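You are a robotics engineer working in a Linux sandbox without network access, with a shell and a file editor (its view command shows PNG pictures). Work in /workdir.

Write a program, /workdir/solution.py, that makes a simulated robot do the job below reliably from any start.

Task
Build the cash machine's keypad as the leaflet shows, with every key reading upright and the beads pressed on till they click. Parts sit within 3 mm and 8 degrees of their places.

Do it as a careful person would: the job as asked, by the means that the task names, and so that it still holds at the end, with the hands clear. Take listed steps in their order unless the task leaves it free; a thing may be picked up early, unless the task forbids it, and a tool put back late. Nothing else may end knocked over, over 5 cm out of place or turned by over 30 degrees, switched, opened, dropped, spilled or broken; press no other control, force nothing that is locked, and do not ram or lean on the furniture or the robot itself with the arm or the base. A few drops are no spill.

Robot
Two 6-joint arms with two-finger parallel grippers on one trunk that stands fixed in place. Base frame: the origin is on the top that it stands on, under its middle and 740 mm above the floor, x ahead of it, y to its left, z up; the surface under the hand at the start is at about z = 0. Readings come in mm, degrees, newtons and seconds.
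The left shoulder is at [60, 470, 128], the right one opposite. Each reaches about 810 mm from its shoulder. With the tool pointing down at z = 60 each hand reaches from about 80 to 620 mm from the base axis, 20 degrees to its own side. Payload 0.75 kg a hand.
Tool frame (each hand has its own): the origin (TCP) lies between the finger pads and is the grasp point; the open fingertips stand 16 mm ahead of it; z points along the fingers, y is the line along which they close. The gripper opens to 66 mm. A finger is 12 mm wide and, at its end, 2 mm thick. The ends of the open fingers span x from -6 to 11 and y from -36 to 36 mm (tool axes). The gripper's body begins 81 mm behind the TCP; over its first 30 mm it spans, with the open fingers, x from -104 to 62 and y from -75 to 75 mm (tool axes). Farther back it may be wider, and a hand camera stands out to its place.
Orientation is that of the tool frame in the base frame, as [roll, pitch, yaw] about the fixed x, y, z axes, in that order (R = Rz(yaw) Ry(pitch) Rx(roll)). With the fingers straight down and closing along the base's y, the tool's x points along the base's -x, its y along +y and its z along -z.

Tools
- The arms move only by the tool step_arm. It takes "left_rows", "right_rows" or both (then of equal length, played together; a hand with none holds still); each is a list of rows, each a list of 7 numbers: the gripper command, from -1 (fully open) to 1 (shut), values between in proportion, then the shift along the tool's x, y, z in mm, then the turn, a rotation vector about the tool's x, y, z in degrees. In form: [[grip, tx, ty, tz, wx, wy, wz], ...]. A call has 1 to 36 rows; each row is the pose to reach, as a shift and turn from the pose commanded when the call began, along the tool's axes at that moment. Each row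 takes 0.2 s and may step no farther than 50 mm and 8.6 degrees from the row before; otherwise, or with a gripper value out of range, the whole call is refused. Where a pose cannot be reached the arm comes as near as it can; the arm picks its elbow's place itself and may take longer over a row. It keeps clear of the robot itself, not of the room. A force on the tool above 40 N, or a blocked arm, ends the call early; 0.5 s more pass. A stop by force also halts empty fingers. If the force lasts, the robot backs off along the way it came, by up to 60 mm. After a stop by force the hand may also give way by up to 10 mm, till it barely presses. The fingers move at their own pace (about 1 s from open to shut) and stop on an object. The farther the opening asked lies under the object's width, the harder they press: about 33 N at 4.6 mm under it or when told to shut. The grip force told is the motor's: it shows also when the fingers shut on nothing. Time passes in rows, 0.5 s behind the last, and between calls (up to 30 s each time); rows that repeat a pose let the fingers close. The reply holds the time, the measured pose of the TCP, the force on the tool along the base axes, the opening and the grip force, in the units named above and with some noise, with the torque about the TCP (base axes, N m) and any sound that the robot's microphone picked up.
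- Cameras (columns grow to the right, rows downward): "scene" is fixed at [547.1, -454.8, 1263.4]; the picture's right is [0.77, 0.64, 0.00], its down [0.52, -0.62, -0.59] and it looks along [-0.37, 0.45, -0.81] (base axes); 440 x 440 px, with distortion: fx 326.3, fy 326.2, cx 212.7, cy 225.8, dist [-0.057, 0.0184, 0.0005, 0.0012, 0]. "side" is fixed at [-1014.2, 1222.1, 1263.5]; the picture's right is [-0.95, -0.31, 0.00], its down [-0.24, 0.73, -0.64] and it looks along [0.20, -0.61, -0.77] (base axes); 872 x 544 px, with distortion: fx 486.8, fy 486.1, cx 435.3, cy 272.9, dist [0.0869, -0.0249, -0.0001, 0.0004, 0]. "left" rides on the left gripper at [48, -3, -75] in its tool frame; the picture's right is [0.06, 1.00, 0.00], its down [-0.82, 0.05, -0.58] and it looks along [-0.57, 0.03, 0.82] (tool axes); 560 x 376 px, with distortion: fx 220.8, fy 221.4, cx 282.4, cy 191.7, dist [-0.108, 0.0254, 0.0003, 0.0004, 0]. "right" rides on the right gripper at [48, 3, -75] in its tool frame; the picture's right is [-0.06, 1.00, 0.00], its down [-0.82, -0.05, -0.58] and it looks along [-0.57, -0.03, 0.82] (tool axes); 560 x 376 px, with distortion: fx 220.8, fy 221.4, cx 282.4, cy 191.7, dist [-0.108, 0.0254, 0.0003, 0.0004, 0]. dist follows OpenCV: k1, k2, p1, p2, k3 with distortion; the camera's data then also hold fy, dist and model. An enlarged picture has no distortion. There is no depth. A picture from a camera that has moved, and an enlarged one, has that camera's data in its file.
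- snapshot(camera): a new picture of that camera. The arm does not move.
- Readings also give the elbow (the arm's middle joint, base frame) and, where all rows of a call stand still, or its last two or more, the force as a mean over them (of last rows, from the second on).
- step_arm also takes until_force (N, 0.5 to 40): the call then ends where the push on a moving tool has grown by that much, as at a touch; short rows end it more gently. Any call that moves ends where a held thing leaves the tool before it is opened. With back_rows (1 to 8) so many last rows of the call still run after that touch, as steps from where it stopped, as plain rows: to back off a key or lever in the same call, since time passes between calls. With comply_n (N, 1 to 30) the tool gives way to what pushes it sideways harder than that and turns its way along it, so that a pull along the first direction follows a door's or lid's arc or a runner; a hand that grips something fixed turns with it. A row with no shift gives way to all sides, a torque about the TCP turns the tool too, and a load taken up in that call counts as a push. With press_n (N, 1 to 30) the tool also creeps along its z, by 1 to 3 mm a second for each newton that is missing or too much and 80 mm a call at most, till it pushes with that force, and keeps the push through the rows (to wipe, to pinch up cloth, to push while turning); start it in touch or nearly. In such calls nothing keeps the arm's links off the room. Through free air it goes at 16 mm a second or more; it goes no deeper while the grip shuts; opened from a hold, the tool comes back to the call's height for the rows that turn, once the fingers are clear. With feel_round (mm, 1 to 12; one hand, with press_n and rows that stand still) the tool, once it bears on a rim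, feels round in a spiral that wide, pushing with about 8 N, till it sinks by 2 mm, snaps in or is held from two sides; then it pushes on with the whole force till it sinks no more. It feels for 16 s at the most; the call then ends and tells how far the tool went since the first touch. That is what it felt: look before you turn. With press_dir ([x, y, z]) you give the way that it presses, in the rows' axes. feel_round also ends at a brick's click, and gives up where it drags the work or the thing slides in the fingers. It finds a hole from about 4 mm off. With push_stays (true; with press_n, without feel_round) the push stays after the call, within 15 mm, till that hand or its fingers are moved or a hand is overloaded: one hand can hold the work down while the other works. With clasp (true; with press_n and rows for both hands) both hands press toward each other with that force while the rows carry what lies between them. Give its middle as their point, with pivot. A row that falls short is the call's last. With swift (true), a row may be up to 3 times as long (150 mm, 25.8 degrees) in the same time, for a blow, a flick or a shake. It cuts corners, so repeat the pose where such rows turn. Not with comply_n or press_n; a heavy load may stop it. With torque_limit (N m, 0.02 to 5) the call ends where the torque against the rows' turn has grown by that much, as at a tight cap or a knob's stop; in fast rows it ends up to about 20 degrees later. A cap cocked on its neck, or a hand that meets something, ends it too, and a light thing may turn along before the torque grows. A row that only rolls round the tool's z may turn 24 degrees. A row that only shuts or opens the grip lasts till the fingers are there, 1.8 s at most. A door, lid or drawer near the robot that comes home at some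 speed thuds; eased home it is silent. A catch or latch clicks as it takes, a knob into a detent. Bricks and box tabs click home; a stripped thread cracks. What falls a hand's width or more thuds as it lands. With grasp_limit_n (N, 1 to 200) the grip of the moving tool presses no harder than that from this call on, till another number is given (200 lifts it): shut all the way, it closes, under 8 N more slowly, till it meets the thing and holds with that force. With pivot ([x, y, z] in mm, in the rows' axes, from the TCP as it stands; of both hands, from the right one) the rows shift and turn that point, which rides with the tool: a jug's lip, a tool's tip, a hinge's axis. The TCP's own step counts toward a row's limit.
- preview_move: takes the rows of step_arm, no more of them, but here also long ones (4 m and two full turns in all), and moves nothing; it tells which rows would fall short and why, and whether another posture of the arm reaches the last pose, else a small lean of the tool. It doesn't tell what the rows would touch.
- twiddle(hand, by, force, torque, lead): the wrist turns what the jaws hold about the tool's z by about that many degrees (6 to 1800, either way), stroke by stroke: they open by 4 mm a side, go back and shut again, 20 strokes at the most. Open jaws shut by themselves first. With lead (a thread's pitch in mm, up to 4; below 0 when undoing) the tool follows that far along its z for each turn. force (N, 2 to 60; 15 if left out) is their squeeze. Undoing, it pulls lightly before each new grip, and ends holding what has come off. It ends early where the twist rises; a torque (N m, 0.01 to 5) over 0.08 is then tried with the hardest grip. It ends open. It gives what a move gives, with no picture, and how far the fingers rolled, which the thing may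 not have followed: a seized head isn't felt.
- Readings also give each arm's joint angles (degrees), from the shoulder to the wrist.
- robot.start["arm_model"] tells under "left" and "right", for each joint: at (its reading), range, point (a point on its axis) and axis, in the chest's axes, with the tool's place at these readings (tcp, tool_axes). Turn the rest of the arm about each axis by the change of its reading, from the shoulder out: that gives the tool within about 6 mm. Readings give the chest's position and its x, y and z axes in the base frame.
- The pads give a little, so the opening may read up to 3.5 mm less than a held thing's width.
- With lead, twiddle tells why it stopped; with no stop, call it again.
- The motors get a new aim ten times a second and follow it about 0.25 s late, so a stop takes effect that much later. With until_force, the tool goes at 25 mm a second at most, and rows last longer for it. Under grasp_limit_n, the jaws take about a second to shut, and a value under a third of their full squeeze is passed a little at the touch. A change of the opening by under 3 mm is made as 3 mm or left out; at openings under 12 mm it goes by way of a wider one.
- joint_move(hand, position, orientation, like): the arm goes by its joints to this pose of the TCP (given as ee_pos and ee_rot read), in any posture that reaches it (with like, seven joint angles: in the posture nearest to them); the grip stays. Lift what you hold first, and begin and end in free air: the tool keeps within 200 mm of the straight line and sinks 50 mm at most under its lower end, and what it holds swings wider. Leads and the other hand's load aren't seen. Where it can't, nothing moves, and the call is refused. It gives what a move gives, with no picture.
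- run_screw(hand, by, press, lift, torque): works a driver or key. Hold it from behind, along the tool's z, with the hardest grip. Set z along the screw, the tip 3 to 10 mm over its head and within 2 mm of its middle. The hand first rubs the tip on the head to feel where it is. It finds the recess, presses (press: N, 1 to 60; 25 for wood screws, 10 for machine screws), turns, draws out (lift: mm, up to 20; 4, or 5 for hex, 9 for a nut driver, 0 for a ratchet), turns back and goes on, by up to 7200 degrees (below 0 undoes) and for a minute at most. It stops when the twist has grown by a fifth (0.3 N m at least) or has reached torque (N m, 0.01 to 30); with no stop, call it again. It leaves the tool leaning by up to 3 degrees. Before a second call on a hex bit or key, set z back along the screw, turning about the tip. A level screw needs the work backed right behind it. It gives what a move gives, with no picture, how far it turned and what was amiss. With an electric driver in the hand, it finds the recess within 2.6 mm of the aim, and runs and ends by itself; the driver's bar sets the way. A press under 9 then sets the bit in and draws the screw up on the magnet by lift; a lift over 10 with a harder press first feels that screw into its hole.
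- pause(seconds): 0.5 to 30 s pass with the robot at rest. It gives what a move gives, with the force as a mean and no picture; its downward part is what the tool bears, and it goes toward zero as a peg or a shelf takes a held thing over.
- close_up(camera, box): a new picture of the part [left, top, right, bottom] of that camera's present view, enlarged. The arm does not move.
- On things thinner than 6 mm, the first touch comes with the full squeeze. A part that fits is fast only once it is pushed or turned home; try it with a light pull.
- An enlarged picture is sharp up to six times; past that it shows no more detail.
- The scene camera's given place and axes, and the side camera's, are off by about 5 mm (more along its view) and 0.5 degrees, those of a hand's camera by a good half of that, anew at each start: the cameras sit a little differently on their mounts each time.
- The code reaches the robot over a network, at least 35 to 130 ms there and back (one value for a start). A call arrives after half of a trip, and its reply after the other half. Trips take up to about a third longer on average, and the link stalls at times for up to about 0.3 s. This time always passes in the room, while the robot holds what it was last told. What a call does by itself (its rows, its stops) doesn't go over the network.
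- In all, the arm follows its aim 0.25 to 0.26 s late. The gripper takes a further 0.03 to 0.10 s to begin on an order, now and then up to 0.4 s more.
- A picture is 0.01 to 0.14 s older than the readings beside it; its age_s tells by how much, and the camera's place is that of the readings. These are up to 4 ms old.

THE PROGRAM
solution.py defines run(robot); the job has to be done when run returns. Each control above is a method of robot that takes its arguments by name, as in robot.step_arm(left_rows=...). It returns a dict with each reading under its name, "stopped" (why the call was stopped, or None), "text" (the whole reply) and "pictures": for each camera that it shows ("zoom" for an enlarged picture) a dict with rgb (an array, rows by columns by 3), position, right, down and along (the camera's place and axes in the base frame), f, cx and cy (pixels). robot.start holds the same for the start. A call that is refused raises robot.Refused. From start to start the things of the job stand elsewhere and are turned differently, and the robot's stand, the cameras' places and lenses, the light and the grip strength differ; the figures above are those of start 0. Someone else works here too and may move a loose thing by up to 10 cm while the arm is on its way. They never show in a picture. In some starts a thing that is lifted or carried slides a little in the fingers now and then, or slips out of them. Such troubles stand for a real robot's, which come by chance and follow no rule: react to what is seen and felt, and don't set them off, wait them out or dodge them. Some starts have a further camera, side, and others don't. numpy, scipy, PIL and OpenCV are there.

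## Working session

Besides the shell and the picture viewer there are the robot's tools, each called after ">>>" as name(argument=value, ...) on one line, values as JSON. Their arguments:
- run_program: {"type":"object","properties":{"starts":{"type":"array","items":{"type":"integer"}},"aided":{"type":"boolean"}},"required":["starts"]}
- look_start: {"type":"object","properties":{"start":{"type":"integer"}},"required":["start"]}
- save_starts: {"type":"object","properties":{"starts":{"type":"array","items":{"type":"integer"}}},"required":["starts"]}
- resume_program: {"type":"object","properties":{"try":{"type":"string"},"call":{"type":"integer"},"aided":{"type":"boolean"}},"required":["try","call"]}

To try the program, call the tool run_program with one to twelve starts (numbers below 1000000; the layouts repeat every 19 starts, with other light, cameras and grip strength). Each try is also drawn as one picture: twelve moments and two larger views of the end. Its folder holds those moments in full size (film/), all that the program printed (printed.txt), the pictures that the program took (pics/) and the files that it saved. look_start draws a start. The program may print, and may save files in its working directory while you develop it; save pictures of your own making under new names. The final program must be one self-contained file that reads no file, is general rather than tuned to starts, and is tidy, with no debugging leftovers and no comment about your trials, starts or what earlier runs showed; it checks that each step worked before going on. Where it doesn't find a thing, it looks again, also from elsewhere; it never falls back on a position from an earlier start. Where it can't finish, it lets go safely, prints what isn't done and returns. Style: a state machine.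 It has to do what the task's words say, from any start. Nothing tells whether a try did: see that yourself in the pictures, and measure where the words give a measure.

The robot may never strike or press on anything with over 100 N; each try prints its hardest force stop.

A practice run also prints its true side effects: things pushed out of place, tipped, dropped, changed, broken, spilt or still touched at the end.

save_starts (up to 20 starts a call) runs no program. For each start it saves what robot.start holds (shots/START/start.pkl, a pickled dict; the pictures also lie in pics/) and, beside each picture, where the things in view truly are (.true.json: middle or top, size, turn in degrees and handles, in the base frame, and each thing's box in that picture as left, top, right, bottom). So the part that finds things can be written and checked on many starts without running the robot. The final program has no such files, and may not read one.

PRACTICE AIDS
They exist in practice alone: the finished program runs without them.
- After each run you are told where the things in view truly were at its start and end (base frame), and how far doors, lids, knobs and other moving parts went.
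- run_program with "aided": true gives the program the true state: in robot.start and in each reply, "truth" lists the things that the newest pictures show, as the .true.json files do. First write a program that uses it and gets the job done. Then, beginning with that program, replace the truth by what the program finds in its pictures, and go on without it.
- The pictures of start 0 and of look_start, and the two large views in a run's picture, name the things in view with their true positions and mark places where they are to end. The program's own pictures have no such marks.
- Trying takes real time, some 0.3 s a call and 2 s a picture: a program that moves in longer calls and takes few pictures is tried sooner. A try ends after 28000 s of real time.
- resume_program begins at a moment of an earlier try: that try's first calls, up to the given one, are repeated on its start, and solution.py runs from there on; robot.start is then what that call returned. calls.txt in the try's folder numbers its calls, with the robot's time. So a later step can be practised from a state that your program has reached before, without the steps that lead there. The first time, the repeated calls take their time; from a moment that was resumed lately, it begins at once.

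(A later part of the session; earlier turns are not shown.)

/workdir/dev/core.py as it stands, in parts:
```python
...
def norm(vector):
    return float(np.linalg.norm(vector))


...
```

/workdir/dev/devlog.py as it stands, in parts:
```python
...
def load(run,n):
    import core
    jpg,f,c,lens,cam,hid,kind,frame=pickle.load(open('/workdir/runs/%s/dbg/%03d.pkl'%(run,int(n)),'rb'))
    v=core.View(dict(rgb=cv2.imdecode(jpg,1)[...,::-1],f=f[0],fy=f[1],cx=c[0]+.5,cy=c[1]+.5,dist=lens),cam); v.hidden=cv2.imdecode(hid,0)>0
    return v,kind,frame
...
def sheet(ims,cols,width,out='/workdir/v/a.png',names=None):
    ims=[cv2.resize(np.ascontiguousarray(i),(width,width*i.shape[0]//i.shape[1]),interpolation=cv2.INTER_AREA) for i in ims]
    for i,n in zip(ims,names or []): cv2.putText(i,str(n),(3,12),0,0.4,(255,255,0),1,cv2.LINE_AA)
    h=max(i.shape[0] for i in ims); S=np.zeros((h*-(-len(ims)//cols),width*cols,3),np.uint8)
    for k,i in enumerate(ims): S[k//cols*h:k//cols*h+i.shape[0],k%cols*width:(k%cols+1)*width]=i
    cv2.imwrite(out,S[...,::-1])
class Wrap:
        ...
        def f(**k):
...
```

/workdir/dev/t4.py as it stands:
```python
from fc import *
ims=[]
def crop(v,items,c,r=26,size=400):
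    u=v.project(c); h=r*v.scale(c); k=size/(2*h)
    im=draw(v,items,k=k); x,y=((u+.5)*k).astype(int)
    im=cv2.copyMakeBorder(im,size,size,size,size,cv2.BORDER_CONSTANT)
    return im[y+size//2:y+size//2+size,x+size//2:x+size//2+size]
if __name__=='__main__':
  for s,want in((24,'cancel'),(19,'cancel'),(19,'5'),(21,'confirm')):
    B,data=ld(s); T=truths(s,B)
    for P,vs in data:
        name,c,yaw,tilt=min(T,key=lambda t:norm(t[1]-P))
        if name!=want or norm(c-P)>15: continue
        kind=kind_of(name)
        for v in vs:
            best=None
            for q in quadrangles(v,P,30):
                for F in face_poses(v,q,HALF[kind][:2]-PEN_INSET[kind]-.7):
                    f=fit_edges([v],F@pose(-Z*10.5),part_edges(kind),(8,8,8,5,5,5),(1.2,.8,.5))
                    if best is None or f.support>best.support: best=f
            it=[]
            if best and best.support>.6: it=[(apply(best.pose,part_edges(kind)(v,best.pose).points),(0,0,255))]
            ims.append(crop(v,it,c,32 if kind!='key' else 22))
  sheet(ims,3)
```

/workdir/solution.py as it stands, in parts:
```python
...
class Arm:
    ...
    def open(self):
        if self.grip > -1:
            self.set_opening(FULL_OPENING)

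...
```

View /workdir/v/a.png

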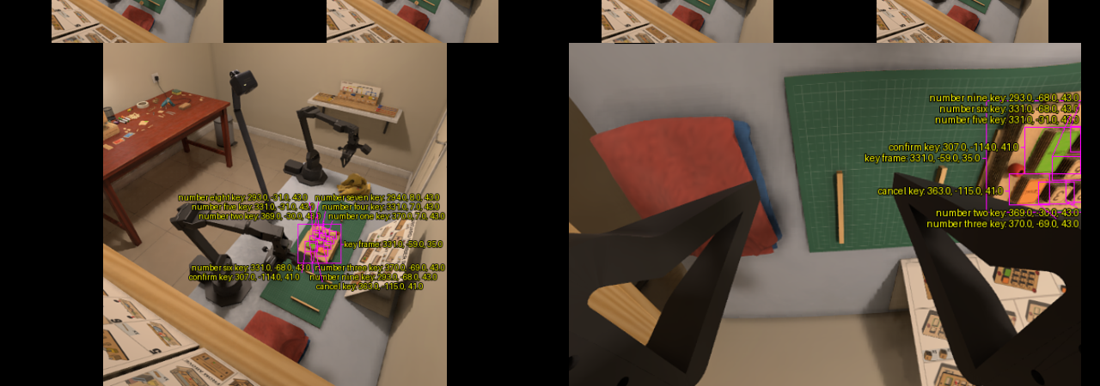

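```bash
cd /workdir; grep -nE "^== SURVEY|identify|shapes|found" runs/038_start813/log.txt | cut -c1-120 | sed -n 18,92p | awk '{printf "%s | ", $0} END{print ""}' | sed 's/np.float64//g; s/  */ /g'; grep -n "dbg\|devlog\|open(" solution.py | head; python3 -c "import ast;ast.parse(open('solution.py').read())"; python3 -m pyflakes solution.py 2>&1 | head -5; head -40 solution.py
```

```text
86: identify [310.0 248.0 18.0] | 91: shapes [] | 95: found cancel cancel [300.0 228.4 18.5] yaw -139.96 tilt 0.00 | 96: identify [302.0 322.0 18.0] | 100: found key 6 [299.1 320.7 18.5] yaw -56.39 tilt 0.00 | 101: identify [394.0 296.0 18.0] | 105: found key 4 [391.1 295.8 18.5] yaw -168.01 tilt 0.00 | 106: identify [446.0 302.0 18.0] | 110: found key 1 [443.1 300.7 18.5] yaw -0.24 tilt 0.00 | 111: identify [442.0 164.0 18.0] | 116: shapes [] | 121: shapes [('stick', (0.59))] | 130: found stick stick [442.2 162.7 15.4] yaw 0.08 tilt 0.04 | 131: identify [454.0 116.0 18.0] | 135: found key 9 [453.9 112.5 18.5] yaw -160.51 tilt 0.00 | 136: identify [432.0 48.0 18.0] | 141: shapes [] | 146: shapes [('bead', (0.69))] | 148: found bead None [432.2 48.6 15.5] yaw 140.03 tilt 0.00 | 149: identify [518.0 50.0 10.0] | 154: shapes [] | 161: shapes [('bead', (0.77))] | 164: found bead None [518.7 50.2 8.4] yaw -5.05 tilt 90.00 | 165: identify [514.0 140.0 10.0] | 172: shapes [] | 177: shapes [] | 182: shapes [('switch', (0.47)), ('switch', (0.59)), ('switch', (0.43))] | 184: found switch switch [509.2 140.1 10.1] yaw 18.02 tilt 26.80 | 567: identify [479.1 -51.3 18.0] | 572: shapes [] | 577: shapes [] | 584: shapes [] | 586:== SURVEY bead 3 call 377 t 606 cpu 56 | 626: identify [338.0 -242.0 18.0] | 631: shapes [] | 636: shapes [] | 641: shapes [] | 642: identify [366.0 -242.0 18.0] | 647: shapes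 [] | 652: shapes [] | 657: shapes [] | 658: identify [394.0 -242.0 18.0] | 663: shapes [] | 668: shapes [] | 673: shapes [] | 674: identify [412.0 -244.0 18.0] | 679: shapes [] | 684: shapes [] | 689: shapes [] | 690: identify [434.0 -242.0 18.0] | 695: shapes [] | 700: shapes [] | 705: shapes [] | 706: identify [466.0 -244.0 18.0] | 711: shapes [] | 716: shapes [] | 721: shapes [] | 722: identify [454.0 -394.0 18.0] | 727: shapes [] | 732: shapes [] | 737: shapes [] | 738: identify [422.0 -394.0 18.0] | 743: shapes [] | 748: shapes [] | 753: shapes [] | 754: identify [402.0 -394.0 18.0] | 759: shapes [] | 764: shapes [] | 769: shapes [] | 770: identify [370.0 -394.0 18.0] | 775: shapes [] | 780: shapes [] | 785: shapes [] | 786: identify [344.0 -392.0 18.0] | 791: shapes [] | 
644:    def open(self):
1867:            arm.open()
1898:            arm.open()
python3.13: No module named pyflakes
"""Builds the cardboard keypad: switch, stick, frame, beads and keys, in the leaflet's order.

The hand cameras do all the seeing. The ruling of the cutting mat tells where a hand truly is, and each part is found
by fitting its edges. The state machine is the class Job at the end of the file:

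    SURVEY -> CHOOSE -> PICK -> SEAT (-> PRESS) -> CHECK (-> DIAGNOSE) -> CHOOSE ... -> REVIEW -> END

STAGE takes the place of SEAT where a part has to be turned or handed over, and a step that fails leads to RECOVER.
"""
import collections
import contextlib
import copy
import enum
import functools
import itertools
import math
import re
from dataclasses import dataclass

import cv2
import numpy as np
from scipy.ndimage import gaussian_filter1d
from scipy.spatial.transform import Rotation

# ---------------------------------------------------------------- geometry (mm, degrees)

X, Y, Z = np.eye(3)


def turn(vector):
    """Rotation matrix of a rotation vector in degrees."""
    return cv2.Rodrigues(np.radians(np.asarray(vector, float)))[0]


def turn_of(matrix):
    """Rotation vector, in degrees, of a rotation matrix or a pose."""
    return Rotation.from_matrix(matrix[:3, :3]).as_rotvec(degrees=True)


def pose(place=(0, 0, 0), axes=None):
```

>>> run_program(starts=[830,831,832,833,834,835,836,837,838,839,840,841])

```text
start 830: the simulator could not run this start; take another

start 831: the program ran to its end; ended at 1442 s after 1009 calls; force stops 0; side effects: none; picture: runs/039_start831/film.png
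truly, at the start (base frame, mm): push switch middle [403.0, 34.0, 16.0], turned -155.0 degrees; spring stick middle [469.0, 137.0, 16.0], turned -177.0 degrees; key frame middle [400.0, -365.0, 23.0], turned -90.0 degrees; number one key middle [325.0, 74.0, 19.0], turned -177.0 degrees; number two key middle [131.0, -216.0, 11.0], turned -38.0 degrees; number three key middle [410.0, 183.0, 19.0], turned 103.0 degrees; number four key middle [220.0, 79.0, 19.0], turned 23.0 degrees; number five key middle [246.0, -455.0, 19.0], turned 132.0 degrees; number six key middle [189.0, 118.0, 13.0], turned 20.0 degrees; number seven key middle [292.0, -252.0, 19.0], turned 127.0 degrees; number eight key middle [198.0, 171.0, 14.0], turned 117.0 degrees; number nine key middle [441.0, -159.0, 19.0], turned -96.0 degrees; cancel key middle [458.0, 287.0, 17.0], turned -179.0 degrees; confirm key middle [207.0, -356.0, 17.0], turned 147.0 degrees; red bead middle [508.0, -51.0, 8.0], turned -86.0 degrees; red bead middle [486.0, 29.0, 16.0], turned 72.0 degrees
truly, at the end (base frame, mm): spring stick middle [330.0, -165.0, 22.0], turned -90.0 degrees; key frame middle [330.0, -110.0, 35.0], turned -90.0 degrees; number one key middle [368.0, -44.0, 43.0], turned -90.0 degrees; number two key middle [368.0, -82.0, 43.0], turned -90.0 degrees; number three key middle [367.0, -120.0, 43.0], turned -90.0 degrees; number four key middle [329.0, -44.0, 43.0], turned -90.0 degrees; number five key middle [330.0, -81.0, 43.0], turned -90.0 degrees; number six key middle [329.0, -121.0, 43.0], turned -90.0 degrees; number seven key middle [292.0, -43.0, 43.0], turned -90.0 degrees; number eight key middle [292.0, -82.0, 43.0], turned -90.0 degrees; number nine key middle [291.0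, -121.0, 43.0], turned -90.0 degrees; cancel key middle [361.0, -166.0, 41.0], turned -91.0 degrees; confirm key middle [304.0, -167.0, 41.0], turned -90.0 degrees; red bead middle [331.0, -201.0, 46.0], turned 125.0 degrees; red bead middle [269.0, -19.0, 46.0], turned 3.0 degrees; red bead middle [393.0, -19.0, 46.0], turned -155.0 degrees
Trouble at stick: the stick does not go into its seat
The keypad is built.

start 832: the simulator could not run this start; take another

start 833: the simulator could not run this start; take another

start 834: the program ran to its end; ended at 1148 s after 804 calls; force stops 0; side effects: none; picture: runs/039_start834/film.png
truly, at the start (base frame, mm): push switch middle [403.0, -45.0, 16.0], turned 149.0 degrees; spring stick middle [357.0, 215.0, 16.0], turned -90.0 degrees; key frame middle [350.0, -265.0, 23.0], turned -90.0 degrees; number one key middle [182.0, 125.0, 19.0], turned 48.0 degrees; number two key middle [241.0, -155.0, 19.0], turned 106.0 degrees; number three key middle [158.0, 199.0, 16.0], turned 134.0 degrees; number four key middle [224.0, 283.0, 19.0], turned -176.0 degrees; number five key middle [187.0, -312.0, 19.0], turned -59.0 degrees; number six key middle [204.0, 359.0, 19.0], turned 110.0 degrees; number seven key middle [94.0, -88.0, 11.0], turned -55.0 degrees; number eight key middle [253.0, 365.0, 19.0], turned -49.0 degrees; number nine key middle [322.0, 146.0, 19.0], turned 159.0 degrees; cancel key middle [158.0, 311.0, 17.0], turned 78.0 degrees; confirm key middle [162.0, -250.0, 18.0], turned -91.0 degrees; red bead middle [383.0, -87.0, 16.0], turned -20.0 degrees; red bead middle [467.0, 67.0, 8.0], turned 96.0 degrees
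truly, at the end (base frame, mm): push switch middle [248.0, -66.0, 22.0], turned 90.0 degrees; spring stick middle [279.0, -66.0, 22.0], turned -90.0 degrees; key frame middle [281.0, -9.0, 35.0], turned -90.0 degrees; number one key middle [319.0, 57.0, 43.0], turned -90.0 degrees; number two key middle [319.0, 19.0, 43.0], turned -90.0 degrees; number three key middle [319.0, -19.0, 43.0], turned -90.0 degrees; number four key middle [281.0, 57.0, 43.0], turned -90.0 degrees; number five key middle [281.0, 19.0, 43.0], turned -90.0 degrees; number six key middle [281.0, -19.0, 43.0], turned -90.0 degrees; number seven key middle [243.0, 57.0, 43.0], turned -90.0 degrees; number eight key middle [243.0, 20.0, 43.0], turned -90.0 degrees; number nine key middle [244.0, -19.0, 43.0], turned -90.0 degrees; cancel key middle [312.0, -64.0, 41.0], turned -90.0 degrees; confirm key middle [256.0, -65.0, 41.0], turned -90.0 degrees; red bead middle [342.0, 81.0, 46.0], turned -115.0 degrees; red bead middle [280.0, -102.0, 46.0], turned 51.0 degrees
The keypad is built.

start 835: the program ran to its end; ended at 1081 s after 776 calls; force stops 0; side effects: none; picture: runs/039_start835/film.png
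truly, at the start (base frame, mm): push switch middle [508.0, -11.0, 11.0], turned -83.0 degrees; spring stick middle [407.0, 215.0, 16.0], turned -90.0 degrees; key frame middle [400.0, -265.0, 23.0], turned -90.0 degrees; number one key middle [250.0, 167.0, 19.0], turned -111.0 degrees; number two key middle [216.0, -83.0, 19.0], turned 136.0 degrees; number three key middle [277.0, 283.0, 19.0], turned 65.0 degrees; number four key middle [480.0, 317.0, 19.0], turned 31.0 degrees; number five key middle [241.0, -302.0, 19.0], turned -93.0 degrees; number six key middle [305.0, 358.0, 19.0], turned 81.0 degrees; number seven key middle [140.0, -59.0, 11.0], turned -58.0 degrees; number eight key middle [493.0, 259.0, 19.0], turned 136.0 degrees; number nine key middle [521.0, 20.0, 13.0], turned 79.0 degrees; cancel key middle [357.0, 269.0, 19.0], turned 38.0 degrees; confirm key middle [248.0, -382.0, 19.0], turned -109.0 degrees; red bead middle [440.0, 161.0, 16.0], turned 118.0 degrees; red bead middle [487.0, 188.0, 16.0], turned 0.0 degrees
truly, at the end (base frame, mm): push switch middle [298.0, -66.0, 22.0], turned 90.0 degrees; spring stick middle [328.0, -66.0, 22.0], turned -90.0 degrees; key frame middle [330.0, -11.0, 35.0], turned -90.0 degrees; number one key middle [368.0, 56.0, 43.0], turned -90.0 degrees; number two key middle [368.0, 18.0, 43.0], turned -90.0 degrees; number three key middle [368.0, -20.0, 43.0], turned -90.0 degrees; number four key middle [329.0, 56.0, 43.0], turned -90.0 degrees; number five key middle [330.0, 18.0, 43.0], turned -90.0 degrees; number six key middle [330.0, -20.0, 43.0], turned -90.0 degrees; number seven key middle [291.0, 56.0, 43.0], turned -90.0 degrees; number eight key middle [292.0, 18.0, 43.0],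 turned -90.0 degrees; number nine key middle [292.0, -20.0, 43.0], turned -90.0 degrees; cancel key middle [360.0, -67.0, 41.0], turned -91.0 degrees; confirm key middle [304.0, -67.0, 41.0], turned -90.0 degrees; red bead middle [392.0, 80.0, 46.0], turned -155.0 degrees; red bead middle [330.0, -102.0, 46.0], turned -131.0 degrees
The keypad is built.

start 836: the program ran to its end; ended at 1111 s after 796 calls; force stops 0; side effects: none; picture: runs/039_start836/film.png
truly, at the start (base frame, mm): push switch middle [336.0, 220.0, 16.0], turned -101.0 degrees; spring stick middle [425.0, 252.0, 23.0], turned -102.0 degrees; key frame middle [350.0, -215.0, 23.0], turned -90.0 degrees; number one key middle [205.0, 401.0, 19.0], turned 33.0 degrees; number two key middle [103.0, 18.0, 11.0], turned -165.0 degrees; number three key middle [172.0, 67.0, 19.0], turned 1.0 degrees; number four key middle [458.0, 322.0, 15.0], turned 127.0 degrees; number five key middle [229.0, -210.0, 19.0], turned 42.0 degrees; number six key middle [142.0, 141.0, 13.0], turned 78.0 degrees; number seven key middle [94.0, -117.0, 11.0], turned -172.0 degrees; number eight key middle [331.0, 387.0, 19.0], turned -135.0 degrees; number nine key middle [399.0, 56.0, 19.0], turned 159.0 degrees; cancel key middle [418.0, 418.0, 19.0], turned 44.0 degrees; confirm key middle [169.0, -251.0, 19.0], turned 87.0 degrees; red bead middle [406.0, 205.0, 16.0], turned 13.0 degrees; red bead middle [410.0, 0.0, 16.0], turned 53.0 degrees
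truly, at the end (base frame, mm): push switch middle [249.0, -15.0, 22.0], turned -180.0 degrees; spring stick middle [278.0, -16.0, 22.0], turned -90.0 degrees; key frame middle [281.0, 41.0, 35.0], turned -90.0 degrees; number one key middle [319.0, 107.0, 43.0], turned -90.0 degrees; number two key middle [319.0, 69.0, 43.0], turned -90.0 degrees; number three key middle [319.0, 32.0, 43.0], turned -90.0 degrees; number four key middle [281.0, 108.0, 43.0], turned -90.0 degrees; number five key middle [281.0, 69.0, 43.0], turned -90.0 degrees; number six key middle [281.0, 31.0, 43.0], turned -90.0 degrees; number seven key middle [244.0, 107.0, 43.0], turned -90.0 degrees; number eight key middle [243.0, 70.0, 43.0], turned -90.0 degrees; number nine key middle [243.0, 32.0, 43.0], turned -90.0 degrees; cancel key middle [311.0, -14.0, 41.0], turned -90.0 degrees; confirm key middle [255.0, -14.0, 41.0], turned -90.0 degrees; red bead middle [342.0, 130.0, 46.0], turned 131.0 degrees; red bead middle [218.0, 131.0, 46.0], turned -112.0 degrees
The keypad is built.

start 837: the simulator could not run this start; take another

start 838: the simulator could not run this start; take another

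start 839: the program ran to its end; ended at 1142 s after 803 calls; force stops 0; side effects: none; picture: runs/039_start839/film.png
truly, at the start (base frame, mm): push switch middle [458.0, -4.0, 16.0], turned -109.0 degrees; spring stick middle [406.0, 115.0, 16.0], turned -90.0 degrees; key frame middle [400.0, -365.0, 23.0], turned -90.0 degrees; number one key middle [518.0, 147.0, 13.0], turned 160.0 degrees; number two key middle [138.0, -241.0, 11.0], turned -2.0 degrees; number three key middle [220.0, 55.0, 19.0], turned -172.0 degrees; number four key middle [438.0, 179.0, 19.0], turned -139.0 degrees; number five key middle [270.0, -385.0, 19.0], turned -87.0 degrees; number six key middle [269.0, 164.0, 19.0], turned 20.0 degrees; number seven key middle [139.0, -182.0, 11.0], turned 50.0 degrees; number eight key middle [346.0, 184.0, 19.0], turned 133.0 degrees; number nine key middle [373.0, 70.0, 19.0], turned 84.0 degrees; cancel key middle [211.0, -52.0, 18.0], turned 87.0 degrees; confirm key middle [233.0, -433.0, 19.0], turned 78.0 degrees; red bead middle [514.0, -114.0, 8.0], turned -96.0 degrees; red bead middle [444.0, -128.0, 16.0], turned -139.0 degrees
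truly, at the end (base frame, mm): push switch middle [299.0, -165.0, 22.0], turned 180.0 degrees; spring stick middle [329.0, -165.0, 22.0], turned -90.0 degrees; key frame middle [330.0, -109.0, 35.0], turned -90.0 degrees; number one key middle [369.0, -44.0, 43.0], turned -90.0 degrees; number two key middle [368.0, -82.0, 43.0], turned -90.0 degrees; number three key middle [368.0, -120.0, 43.0], turned -90.0 degrees; number four key middle [330.0, -43.0, 43.0], turned -90.0 degrees; number five key middle [331.0, -81.0, 43.0], turned -90.0 degrees; number six key middle [330.0, -119.0, 43.0], turned -90.0 degrees; number seven key middle [292.0, -43.0, 43.0], turned -90.0 degrees; number eight key middle [293.0, -81.0, 43.0], turned -90.0 degrees; number nine key middle [292.0, -119.0, 43.0], turned -90.0 degrees; cancel key middle [362.0, -164.0, 41.0], turned -90.0 degrees; confirm key middle [305.0, -165.0, 41.0], turned -90.0 degrees; red bead middle [331.0, -201.0, 46.0], turned -159.0 degrees; red bead middle [393.0, -19.0, 46.0], turned 9.0 degrees
The keypad is built.

start 840: the simulator could not run this start; take another

start 841: the simulator could not run this start; take another
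```

```bash
cd /workdir; cmp solution.py /tmp/solution_038.py
```

```text
(no output)
```

>>> run_program(starts=[842,843,844,845,846,847,848,849,850,851,852,853])

```text
start 842: the program ran to its end; ended at 1224 s after 903 calls; force stops 0; side effects: none; picture: runs/040_start842/film.png
truly, at the start (base frame, mm): push switch middle [359.0, 163.0, 16.0], turned -92.0 degrees; spring stick middle [357.0, 215.0, 16.0], turned -90.0 degrees; key frame middle [350.0, -265.0, 23.0], turned -90.0 degrees; number one key middle [287.0, 374.0, 19.0], turned -84.0 degrees; number two key middle [154.0, -227.0, 15.0], turned -90.0 degrees; number three key middle [228.0, 391.0, 16.0], turned 155.0 degrees; number four key middle [151.0, 150.0, 15.0], turned -161.0 degrees; number five key middle [233.0, -278.0, 19.0], turned -60.0 degrees; number six key middle [149.0, 215.0, 14.0], turned -38.0 degrees; number seven key middle [122.0, -129.0, 11.0], turned -148.0 degrees; number eight key middle [364.0, 394.0, 15.0], turned 110.0 degrees; number nine key middle [290.0, 155.0, 19.0], turned -76.0 degrees; cancel key middle [438.0, 353.0, 19.0], turned 101.0 degrees; confirm key middle [190.0, -362.0, 19.0], turned -140.0 degrees; red bead middle [441.0, 187.0, 16.0], turned 173.0 degrees; red bead middle [444.0, -8.0, 16.0], turned -30.0 degrees
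truly, at the end (base frame, mm): push switch middle [248.0, -66.0, 22.0], turned -90.0 degrees; spring stick middle [279.0, -66.0, 22.0], turned -90.0 degrees; key frame middle [280.0, -9.0, 35.0], turned -90.0 degrees; number one key middle [318.0, 57.0, 43.0], turned -90.0 degrees; number two key middle [318.0, 19.0, 43.0], turned -90.0 degrees; number three key middle [318.0, -19.0, 43.0], turned -90.0 degrees; number four key middle [279.0, 57.0, 43.0], turned -90.0 degrees; number five key middle [279.0, 19.0, 43.0], turned -90.0 degrees; number six key middle [280.0, -19.0, 43.0], turned -90.0 degrees; number seven key middle [241.0, 57.0, 43.0], turned -90.0 degrees; number eight key middle [242.0, 20.0, 43.0], turned -90.0 degrees; number nine key middle [241.0, -18.0, 43.0], turned -90.0 degrees; cancel key middle [311.0, -64.0, 41.0], turned -90.0 degrees; confirm key middle [255.0, -65.0, 41.0], turned -90.0 degrees; red bead middle [342.0, 81.0, 46.0], turned 8.0 degrees; red bead middle [280.0, -101.0, 46.0], turned -38.0 degrees
The keypad is built.

start 843: the simulator could not run this start; take another

start 844: the program ran to its end; ended at 1342 s after 924 calls; force stops 0; side effects: none; picture: runs/040_start844/film.png
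truly, at the start (base frame, mm): push switch middle [509.0, 51.0, 11.0], turned -163.0 degrees; spring stick middle [449.0, -13.0, 16.0], turned -2.0 degrees; key frame middle [400.0, -365.0, 23.0], turned -90.0 degrees; number one key middle [325.0, 186.0, 19.0], turned 82.0 degrees; number two key middle [252.0, -250.0, 19.0], turned 68.0 degrees; number three key middle [490.0, 217.0, 19.0], turned -137.0 degrees; number four key middle [236.0, 129.0, 19.0], turned 98.0 degrees; number five key middle [231.0, -346.0, 19.0], turned -92.0 degrees; number six key middle [191.0, 52.0, 13.0], turned 6.0 degrees; number seven key middle [141.0, -304.0, 11.0], turned 16.0 degrees; number eight key middle [261.0, 238.0, 19.0], turned 41.0 degrees; number nine key middle [520.0, -88.0, 13.0], turned -12.0 degrees; cancel key middle [378.0, 245.0, 19.0], turned 0.0 degrees; confirm key middle [209.0, -441.0, 17.0], turned -81.0 degrees; red bead middle [508.0, -178.0, 8.0], turned -148.0 degrees; red bead middle [465.0, -210.0, 16.0], turned -167.0 degrees
truly, at the end (base frame, mm): key frame middle [330.0, -109.0, 35.0], turned -90.0 degrees; number one key middle [369.0, -43.0, 43.0], turned -90.0 degrees; number two key middle [369.0, -81.0, 43.0], turned -90.0 degrees; number three key middle [369.0, -119.0, 43.0], turned -90.0 degrees; number four key middle [331.0, -43.0, 43.0], turned -90.0 degrees; number five key middle [331.0, -81.0, 43.0], turned -90.0 degrees; number six key middle [330.0, -120.0, 43.0], turned -90.0 degrees; number seven key middle [292.0, -44.0, 43.0], turned -90.0 degrees; number eight key middle [292.0, -81.0, 43.0], turned -90.0 degrees; number nine key middle [292.0, -120.0, 43.0], turned -90.0 degrees; cancel key middle [362.0,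 -166.0, 41.0], turned -90.0 degrees; confirm key middle [305.0, -166.0, 41.0], turned -90.0 degrees; red bead middle [331.0, -201.0, 46.0], turned 53.0 degrees; red bead middle [269.0, -19.0, 46.0], turned -158.0 degrees; red bead middle [393.0, -19.0, 46.0], turned 84.0 degrees; yellow painting t-shirt middle [355.0, 421.0, 35.0], its own corners (two of the hem, then the upper outer ends) [[360.0, 502.0, 2.0], [378.0, 426.0, 1.0], [257.0, 405.0, 1.0], [428.0, 482.0, 3.0]], the middle of its top edge [302.0, 329.0, 2.0], 17% lying open
The keypad is built.

start 845: the simulator could not run this start; take another

start 846: the program ran to its end; ended at 1114 s after 783 calls; force stops 0; side effects: none; picture: runs/040_start846/film.png
truly, at the start (base frame, mm): push switch middle [513.0, 101.0, 10.0], turned -106.0 degrees; spring stick middle [442.0, 194.0, 16.0], turned -96.0 degrees; key frame middle [400.0, -215.0, 23.0], turned -90.0 degrees; number one key middle [367.0, 425.0, 19.0], turned 176.0 degrees; number two key middle [282.0, -128.0, 19.0], turned 68.0 degrees; number three key middle [273.0, 183.0, 19.0], turned 38.0 degrees; number four key middle [306.0, 293.0, 19.0], turned 24.0 degrees; number five key middle [202.0, -221.0, 14.0], turned -95.0 degrees; number six key middle [312.0, 379.0, 19.0], turned 99.0 degrees; number seven key middle [150.0, -1.0, 11.0], turned -28.0 degrees; number eight key middle [221.0, 319.0, 19.0], turned -53.0 degrees; number nine key middle [520.0, 28.0, 13.0], turned -8.0 degrees; cancel key middle [254.0, 405.0, 19.0], turned 147.0 degrees; confirm key middle [248.0, -317.0, 19.0], turned -128.0 degrees; red bead middle [433.0, -81.0, 16.0], turned 135.0 degrees; red bead middle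 [504.0, -134.0, 8.0], turned -3.0 degrees
truly, at the end (base frame, mm): push switch middle [298.0, -16.0, 22.0], turned 0.0 degrees; spring stick middle [329.0, -16.0, 22.0], turned -90.0 degrees; key frame middle [331.0, 40.0, 35.0], turned -90.0 degrees; number one key middle [370.0, 106.0, 43.0], turned -90.0 degrees; number two key middle [368.0, 68.0, 43.0], turned -90.0 degrees; number three key middle [369.0, 30.0, 43.0], turned -90.0 degrees; number four key middle [331.0, 107.0, 43.0], turned -91.0 degrees; number five key middle [331.0, 68.0, 43.0], turned -90.0 degrees; number six key middle [331.0, 30.0, 43.0], turned -91.0 degrees; number seven key middle [292.0, 107.0, 43.0], turned -90.0 degrees; number eight key middle [292.0, 69.0, 43.0], turned -90.0 degrees; number nine key middle [293.0, 30.0, 43.0], turned -90.0 degrees; cancel key middle [361.0, -16.0, 41.0], turned -91.0 degrees; confirm key middle [306.0, -16.0, 41.0], turned -90.0 degrees; red bead middle [269.0, 131.0, 46.0], turned 138.0 degrees; red bead middle [330.0, -52.0, 46.0], turned 88.0 degrees
The keypad is built.

start 847: the program ran to its end; ended at 1331 s after 936 calls; force stops 0; side effects: none; picture: runs/040_start847/film.png
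truly, at the start (base frame, mm): push switch middle [388.0, -172.0, 16.0], turned -164.0 degrees; spring stick middle [358.0, 148.0, 16.0], turned -90.0 degrees; key frame middle [350.0, -315.0, 23.0], turned -90.0 degrees; number one key middle [280.0, 322.0, 19.0], turned -66.0 degrees; number two key middle [89.0, -213.0, 11.0], turned 88.0 degrees; number three key middle [420.0, 252.0, 19.0], turned 95.0 degrees; number four key middle [190.0, 296.0, 19.0], turned 158.0 degrees; number five key middle [220.0, -431.0, 19.0], turned 153.0 degrees; number six key middle [190.0, 175.0, 19.0], turned 37.0 degrees; number seven key middle [239.0, -252.0, 19.0], turned 133.0 degrees; number eight key middle [311.0, 201.0, 19.0], turned -70.0 degrees; number nine key middle [427.0, 51.0, 19.0], turned 11.0 degrees; cancel key middle [260.0, 172.0, 19.0], turned -21.0 degrees; confirm key middle [155.0, -348.0, 16.0], turned -159.0 degrees; red bead middle [466.0, -95.0, 8.0], turned 73.0 degrees; red bead middle [457.0, -133.0, 8.0], turned 66.0 degrees
truly, at the end (base frame, mm): push switch middle [248.0, -116.0, 22.0], turned 180.0 degrees; spring stick middle [278.0, -115.0, 22.0], turned -90.0 degrees; key frame middle [279.0, -60.0, 35.0], turned -90.0 degrees; number one key middle [318.0, 6.0, 43.0], turned -90.0 degrees; number two key middle [318.0, -32.0, 43.0], turned -90.0 degrees; number three key middle [318.0, -70.0, 43.0], turned -90.0 degrees; number four key middle [280.0, 6.0, 43.0], turned -90.0 degrees; number five key middle [280.0, -32.0, 43.0], turned -90.0 degrees; number six key middle [280.0, -70.0, 43.0], turned -90.0 degrees; number seven key middle [242.0, 7.0, 43.0], turned -90.0 degrees; number eight key middle [242.0, -31.0, 43.0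], turned -90.0 degrees; number nine key middle [242.0, -69.0, 43.0], turned -90.0 degrees; cancel key middle [310.0, -117.0, 41.0], turned -90.0 degrees; confirm key middle [254.0, -117.0, 41.0], turned -90.0 degrees; red bead middle [279.0, -152.0, 46.0], turned -159.0 degrees; red bead middle [218.0, 30.0, 46.0], turned -159.0 degrees
Trouble at confirm: a move of the right arm was cut short
Trouble at confirm: a move of the right arm was cut short
The keypad is built.

start 848: the program ran to its end; ended at 1861 s after 1287 calls; force stops 0; side effects: none; picture: runs/040_start848/film.png
truly, at the start (base frame, mm): push switch middle [474.0, -188.0, 16.0], turned 159.0 degrees; spring stick middle [406.0, 115.0, 16.0], turned -90.0 degrees; key frame middle [400.0, -365.0, 23.0], turned -90.0 degrees; number one key middle [502.0, 167.0, 16.0], turned -32.0 degrees; number two key middle [128.0, -173.0, 11.0], turned -97.0 degrees; number three key middle [271.0, 251.0, 19.0], turned -174.0 degrees; number four key middle [351.0, 154.0, 19.0], turned 82.0 degrees; number five key middle [194.0, -466.0, 13.0], turned -87.0 degrees; number six key middle [441.0, 276.0, 19.0], turned 6.0 degrees; number seven key middle [205.0, -332.0, 15.0], turned 60.0 degrees; number eight key middle [277.0, 58.0, 19.0], turned -147.0 degrees; number nine key middle [355.0, 67.0, 19.0], turned -164.0 degrees; cancel key middle [322.0, 234.0, 19.0], turned -162.0 degrees; confirm key middle [265.0, -336.0, 19.0], turned -179.0 degrees; red bead middle [484.0, 67.0, 16.0], turned -89.0 degrees; red bead middle [451.0, 57.0, 16.0], turned 46.0 degrees
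truly, at the end (base frame, mm): push switch middle [299.0, -165.0, 22.0], turned 90.0 degrees; spring stick middle [329.0, -166.0, 22.0], turned -90.0 degrees; key frame middle [331.0, -110.0, 35.0], turned -90.0 degrees; number one key middle [369.0, -44.0, 43.0], turned -90.0 degrees; number two key middle [368.0, -82.0, 43.0], turned -90.0 degrees; number three key middle [369.0, -120.0, 43.0], turned -90.0 degrees; number four key middle [331.0, -44.0, 43.0], turned -90.0 degrees; number five key middle [331.0, -82.0, 43.0], turned -90.0 degrees; number six key middle [330.0, -120.0, 43.0], turned -90.0 degrees; number seven key middle [293.0, -44.0, 43.0], turned -90.0 degrees; number eight key middle [292.0, -82.0, 43.0], turned -90.0 degrees; number nine key middle [293.0, -120.0, 43.0], turned -90.0 degrees; cancel key middle [362.0, -167.0, 41.0], turned -90.0 degrees; confirm key middle [306.0, -167.0, 41.0], turned -90.0 degrees; red bead middle [330.0, -201.0, 46.0], turned -82.0 degrees; red bead middle [392.0, -19.0, 46.0], turned -7.0 degrees
The keypad is built.

start 849: the program ran to its end; ended at 1495 s after 1056 calls; force stops 0; side effects: none; picture: runs/040_start849/film.png
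truly, at the start (base frame, mm): push switch middle [354.0, 42.0, 16.0], turned -174.0 degrees; spring stick middle [406.0, 115.0, 16.0], turned -90.0 degrees; key frame middle [400.0, -365.0, 23.0], turned -90.0 degrees; number one key middle [314.0, 291.0, 15.0], turned 34.0 degrees; number two key middle [160.0, -334.0, 11.0], turned 56.0 degrees; number three key middle [326.0, 126.0, 19.0], turned 179.0 degrees; number four key middle [504.0, 212.0, 16.0], turned 52.0 degrees; number five key middle [199.0, -472.0, 11.0], turned -87.0 degrees; number six key middle [432.0, 253.0, 19.0], turned -139.0 degrees; number seven key middle [200.0, -213.0, 14.0], turned 51.0 degrees; number eight key middle [233.0, 145.0, 19.0], turned -86.0 degrees; number nine key middle [479.0, 24.0, 19.0], turned 59.0 degrees; cancel key middle [339.0, 189.0, 19.0], turned -118.0 degrees; confirm key middle [210.0, -428.0, 17.0], turned -86.0 degrees; red bead middle [509.0, -63.0, 8.0], turned 95.0 degrees; red bead middle [510.0, -160.0, 8.0], turned -178.0 degrees
truly, at the end (base frame, mm): spring stick middle [328.0, -166.0, 22.0], turned -90.0 degrees; key frame middle [329.0, -110.0, 35.0], turned -90.0 degrees; number one key middle [368.0, -44.0, 43.0], turned -90.0 degrees; number two key middle [367.0, -82.0, 43.0], turned -90.0 degrees; number three key middle [367.0, -120.0, 43.0], turned -90.0 degrees; number four key middle [330.0, -44.0, 43.0], turned -90.0 degrees; number five key middle [330.0, -82.0, 43.0], turned -90.0 degrees; number six key middle [329.0, -119.0, 43.0], turned -90.0 degrees; number seven key middle [292.0, -44.0, 43.0], turned -90.0 degrees; number eight key middle [292.0, -81.0, 43.0], turned -90.0 degrees; number nine key middle [292.0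, -119.0, 43.0], turned -90.0 degrees; cancel key middle [360.0, -165.0, 41.0], turned -90.0 degrees; confirm key middle [304.0, -166.0, 41.0], turned -90.0 degrees; red bead middle [330.0, -202.0, 46.0], turned 113.0 degrees; red bead middle [269.0, -19.0, 46.0], turned 21.0 degrees; red bead middle [393.0, -20.0, 46.0], turned -69.0 degrees
The keypad is built.

start 850: the program ran to its end; ended at 1260 s after 901 calls; force stops 0; side effects: none; picture: runs/040_start850/film.png
truly, at the start (base frame, mm): push switch middle [403.0, 34.0, 16.0], turned -155.0 degrees; spring stick middle [469.0, 136.0, 16.0], turned -177.0 degrees; key frame middle [400.0, -365.0, 23.0], turned -90.0 degrees; number one key middle [325.0, 74.0, 19.0], turned -177.0 degrees; number two key middle [131.0, -216.0, 11.0], turned -38.0 degrees; number three key middle [410.0, 183.0, 19.0], turned 103.0 degrees; number four key middle [220.0, 79.0, 19.0], turned 23.0 degrees; number five key middle [246.0, -455.0, 19.0], turned 132.0 degrees; number six key middle [189.0, 117.0, 13.0], turned 20.0 degrees; number seven key middle [292.0, -252.0, 19.0], turned 127.0 degrees; number eight key middle [198.0, 171.0, 14.0], turned 117.0 degrees; number nine key middle [441.0, -159.0, 19.0], turned -96.0 degrees; cancel key middle [458.0, 287.0, 17.0], turned -179.0 degrees; confirm key middle [207.0, -356.0, 17.0], turned 147.0 degrees; red bead middle [508.0, -51.0, 8.0], turned -86.0 degrees; red bead middle [486.0, 29.0, 16.0], turned 72.0 degrees
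truly, at the end (base frame, mm): push switch middle [298.0, -165.0, 22.0], turned 90.0 degrees; spring stick middle [329.0, -166.0, 22.0], turned -90.0 degrees; key frame middle [330.0, -110.0, 35.0], turned -90.0 degrees; number one key middle [368.0, -43.0, 43.0], turned -90.0 degrees; number two key middle [368.0, -81.0, 43.0], turned -90.0 degrees; number three key middle [368.0, -119.0, 43.0], turned -90.0 degrees; number four key middle [330.0, -43.0, 43.0], turned -90.0 degrees; number five key middle [330.0, -82.0, 43.0], turned -90.0 degrees; number six key middle [330.0, -119.0, 43.0], turned -90.0 degrees; number seven key middle [292.0, -43.0, 43.0], turned -90.0 degrees; number eight key middle [292.0, -81.0, 43.0], turned -90.0 degrees; number nine key middle [291.0, -119.0, 43.0], turned -90.0 degrees; cancel key middle [360.0, -165.0, 41.0], turned -90.0 degrees; confirm key middle [305.0, -166.0, 41.0], turned -90.0 degrees; red bead middle [331.0, -201.0, 46.0], turned -111.0 degrees; red bead middle [269.0, -19.0, 46.0], turned -19.0 degrees
The keypad is built.

start 851: the program ran to its end; ended at 1416 s after 925 calls; force stops 0; side effects: none; picture: runs/040_start851/film.png
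truly, at the start (base frame, mm): push switch middle [508.0, 143.0, 11.0], turned -72.0 degrees; spring stick middle [406.0, 165.0, 16.0], turned -90.0 degrees; key frame middle [400.0, -315.0, 23.0], turned -90.0 degrees; number one key middle [441.0, 303.0, 19.0], turned -90.0 degrees; number two key middle [149.0, -125.0, 11.0], turned -19.0 degrees; number three key middle [228.0, 251.0, 19.0], turned 129.0 degrees; number four key middle [389.0, 298.0, 19.0], turned 102.0 degrees; number five key middle [327.0, -445.0, 19.0], turned 167.0 degrees; number six key middle [297.0, 323.0, 19.0], turned -146.0 degrees; number seven key middle [201.0, -155.0, 11.0], turned 90.0 degrees; number eight key middle [219.0, 79.0, 19.0], turned 60.0 degrees; number nine key middle [451.0, 117.0, 19.0], turned 109.0 degrees; cancel key middle [298.0, 231.0, 19.0], turned 130.0 degrees; confirm key middle [199.0, -373.0, 16.0], turned -72.0 degrees; red bead middle [430.0, 51.0, 16.0], turned 122.0 degrees; red bead middle [446.0, -88.0, 16.0], turned -149.0 degrees
truly, at the end (base frame, mm): push switch middle [298.0, -116.0, 22.0], turned -180.0 degrees; key frame middle [331.0, -59.0, 35.0], turned -90.0 degrees; number one key middle [370.0, 8.0, 43.0], turned -90.0 degrees; number two key middle [369.0, -30.0, 43.0], turned -90.0 degrees; number three key middle [369.0, -69.0, 43.0], turned -90.0 degrees; number four key middle [332.0, 7.0, 43.0], turned -90.0 degrees; number five key middle [331.0, -31.0, 43.0], turned -90.0 degrees; number six key middle [332.0, -69.0, 43.0], turned -90.0 degrees; number seven key middle [294.0, 8.0, 43.0], turned -90.0 degrees; number eight key middle [293.0, -30.0, 43.0], turned -90.0 degrees; number nine key middle [294.0, -69.0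, 43.0], turned -90.0 degrees; cancel key middle [362.0, -115.0, 41.0], turned -90.0 degrees; confirm key middle [307.0, -114.0, 41.0], turned -90.0 degrees; red bead middle [393.0, 31.0, 46.0], turned 24.0 degrees; red bead middle [269.0, 31.0, 46.0], turned 23.0 degrees; red bead middle [331.0, -151.0, 46.0], turned -111.0 degrees
The keypad is built.

start 852: the program ran to its end; ended at 1311 s after 953 calls; force stops 0; side effects: none; picture: runs/040_start852/film.png
truly, at the start (base frame, mm): push switch middle [358.0, 78.0, 16.0], turned 46.0 degrees; spring stick middle [447.0, 54.0, 16.0], turned 12.0 degrees; key frame middle [350.0, -365.0, 23.0], turned -90.0 degrees; number one key middle [308.0, 295.0, 11.0], turned 94.0 degrees; number two key middle [97.0, -212.0, 11.0], turned 75.0 degrees; number three key middle [435.0, 140.0, 19.0], turned -89.0 degrees; number four key middle [380.0, 125.0, 19.0], turned 46.0 degrees; number five key middle [173.0, -398.0, 19.0], turned 119.0 degrees; number six key middle [365.0, 271.0, 19.0], turned -23.0 degrees; number seven key middle [120.0, -312.0, 11.0], turned 88.0 degrees; number eight key middle [352.0, 213.0, 19.0], turned -153.0 degrees; number nine key middle [291.0, 108.0, 19.0], turned 165.0 degrees; cancel key middle [455.0, 242.0, 16.0], turned -61.0 degrees; confirm key middle [229.0, -376.0, 19.0], turned -23.0 degrees; red bead middle [427.0, -119.0, 16.0], turned 138.0 degrees; red bead middle [297.0, -240.0, 16.0], turned -92.0 degrees
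truly, at the end (base frame, mm): push switch middle [248.0, -166.0, 22.0], turned -90.0 degrees; spring stick middle [279.0, -165.0, 22.0], turned -90.0 degrees; key frame middle [281.0, -109.0, 35.0], turned -90.0 degrees; number one key middle [318.0, -43.0, 43.0], turned -90.0 degrees; number two key middle [319.0, -81.0, 43.0], turned -90.0 degrees; number three key middle [319.0, -119.0, 43.0], turned -90.0 degrees; number four key middle [281.0, -43.0, 43.0], turned -90.0 degrees; number five key middle [281.0, -81.0, 43.0], turned -90.0 degrees; number six key middle [281.0, -118.0, 43.0], turned -90.0 degrees; number seven key middle [243.0, -43.0, 43.0], turned -90.0 degrees; number eight key middle [243.0, -81.0, 43.0], turned -90.0 degrees; number nine key middle [242.0, -119.0, 43.0], turned -90.0 degrees; cancel key middle [311.0, -165.0, 41.0], turned -90.0 degrees; confirm key middle [256.0, -164.0, 41.0], turned -90.0 degrees; red bead middle [280.0, -201.0, 46.0], turned 114.0 degrees; red bead middle [342.0, -19.0, 46.0], turned -21.0 degrees
The keypad is built.

start 853: the simulator could not run this start; take another
```

```bash
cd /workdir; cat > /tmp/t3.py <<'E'
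import json,glob,numpy as np,sys
sys.path.insert(0,'/workdir/dev')
from PIL import Image
import devlog
def pics(run):
    fs=[f for f in glob.glob('/workdir/runs/%s/pics/*.json'%run) if 'true' not in f]
    return sorted(fs,key=lambda f:int(f.split('/')[-1].split('_')[0]))
def miss(j,p):
    d=np.array(p)-j['position']; a=np.array(j['along']); return np.linalg.norm(d-a*(d@a))
ims,names=[],[]
for run,(xb,yb) in {'039_start831':(330,-110),'040_start844':(330,-110),'040_start849':(330,-110),'040_start851':(330,-60)}.items():
    fs=pics(run); J=[json.load(open(f)) for f in fs]
    rack=next(i for i,(f,j) in enumerate(zip(fs,J)) if 'zoom' in f and miss(j,(xb+70,yb-255,23))<25 and j['f']<400 and i>60)
    k=max(i for i in range(rack) if 'zoom' in fs[i] and miss(J[i],(xb+32,yb-56,22))<25)
    ims.append(np.array(Image.open(fs[k-1][:-5]+'.png').convert('RGB'))); names.append(run+' '+fs[k-1].split('/')[-1])
devlog.sheet(ims,2,560,names=names)
for run in ('040_start848','040_start849','040_start847','039_start831'):
    fs=pics(run); seq=''.join('z' if 'zoom' in f else 's' for f in fs)
    import re
    print(run,[(fs[m.start()].split('/')[-1],len(m[0])) for m in re.finditer('s{14,}',seq)],len(fs))
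E
python3 /tmp/t3.py
```

```text
Traceback (most recent call last):
  File "/tmp/t3.py", line 13, in <module>
    rack=next(i for i,(f,j) in enumerate(zip(fs,J)) if 'zoom' in f and miss(j,(xb+70,yb-255,23))<25 and j['f']<400 and i>60)
StopIteration
```

View /workdir/v/a.png

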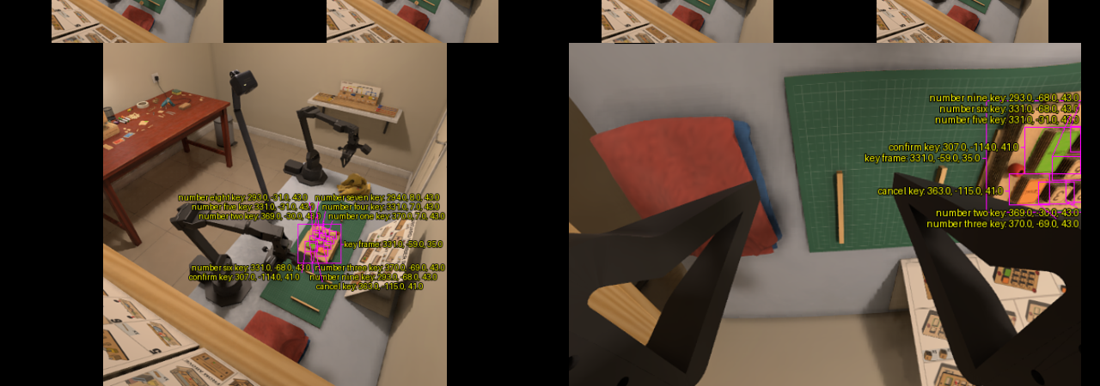

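```bash
cd /workdir; python3 - <<'E'
t=open('/tmp/t3.py').read()
t=t.replace("miss(j,(xb+70,yb-255,23))<25 and j['f']<400 and i>60","np.hypot(j['position'][0]-xb-70,j['position'][1]-yb+255)<90 and j['f']<260 and i>60")
open('/tmp/t3.py','w').write(t)
E
python3 /tmp/t3.py
```

```text
040_start848 [('000_left.json', 23), ('164_left.json', 17), ('724_left.json', 17)] 544
040_start849 [('000_left.json', 23), ('806_left.json', 17)] 388
040_start847 [('000_left.json', 23)] 308
039_start831 [('000_left.json', 23)] 348
```

View /workdir/v/a.png

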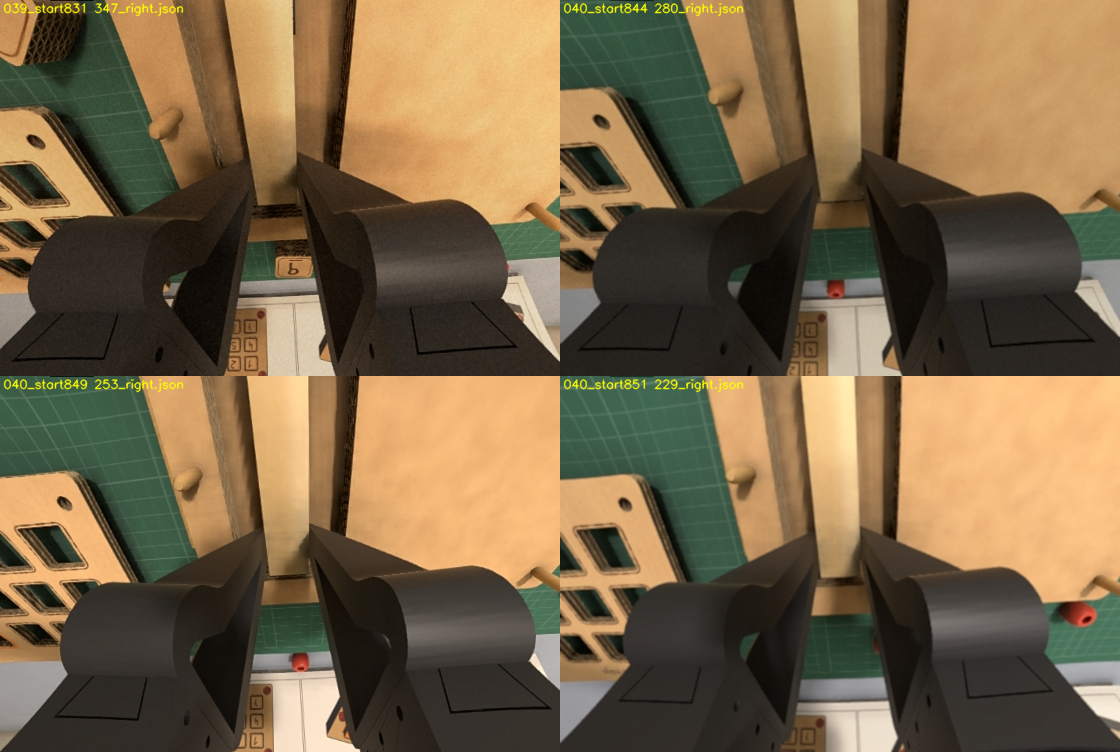

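```bash
cd /workdir; python3 - <<'E'
t=open('/tmp/t3.py').read()
a=t.index("    k=max(i"); b=t.index("devlog.sheet")
t=t[:a]+'''    def inview(j,p):
        d=np.array(p)-j['position']; z=d@j['along']; return z>0 and abs(d@j['right'])/z*j['f']<200 and -150<d@j['down']/z*j['f']<-20
    k=rack-3
    ims.append(np.array(Image.open(fs[k][:-5]+'.png').convert('RGB'))); names.append(run+' '+fs[k].split('/')[-1])
    late=[i for i in range(rack+20,len(fs)-40) if 'zoom' not in fs[i] and inview(J[i],(xb-32,yb-56,28))]
    k=min(late,key=lambda i:np.hypot(J[i]['position'][0]-xb+32,J[i]['position'][1]-yb+56-25)+0.3*J[i]['position'][2])
    ims.append(np.array(Image.open(fs[k][:-5]+'.png').convert('RGB'))); names.append(run+' '+fs[k].split('/')[-1])
devlog.sheet(ims,4,380,names=names)
'''
open('/tmp/t4.py','w').write(t)
E
python3 /tmp/t4.py
```

```text
(no output)
```

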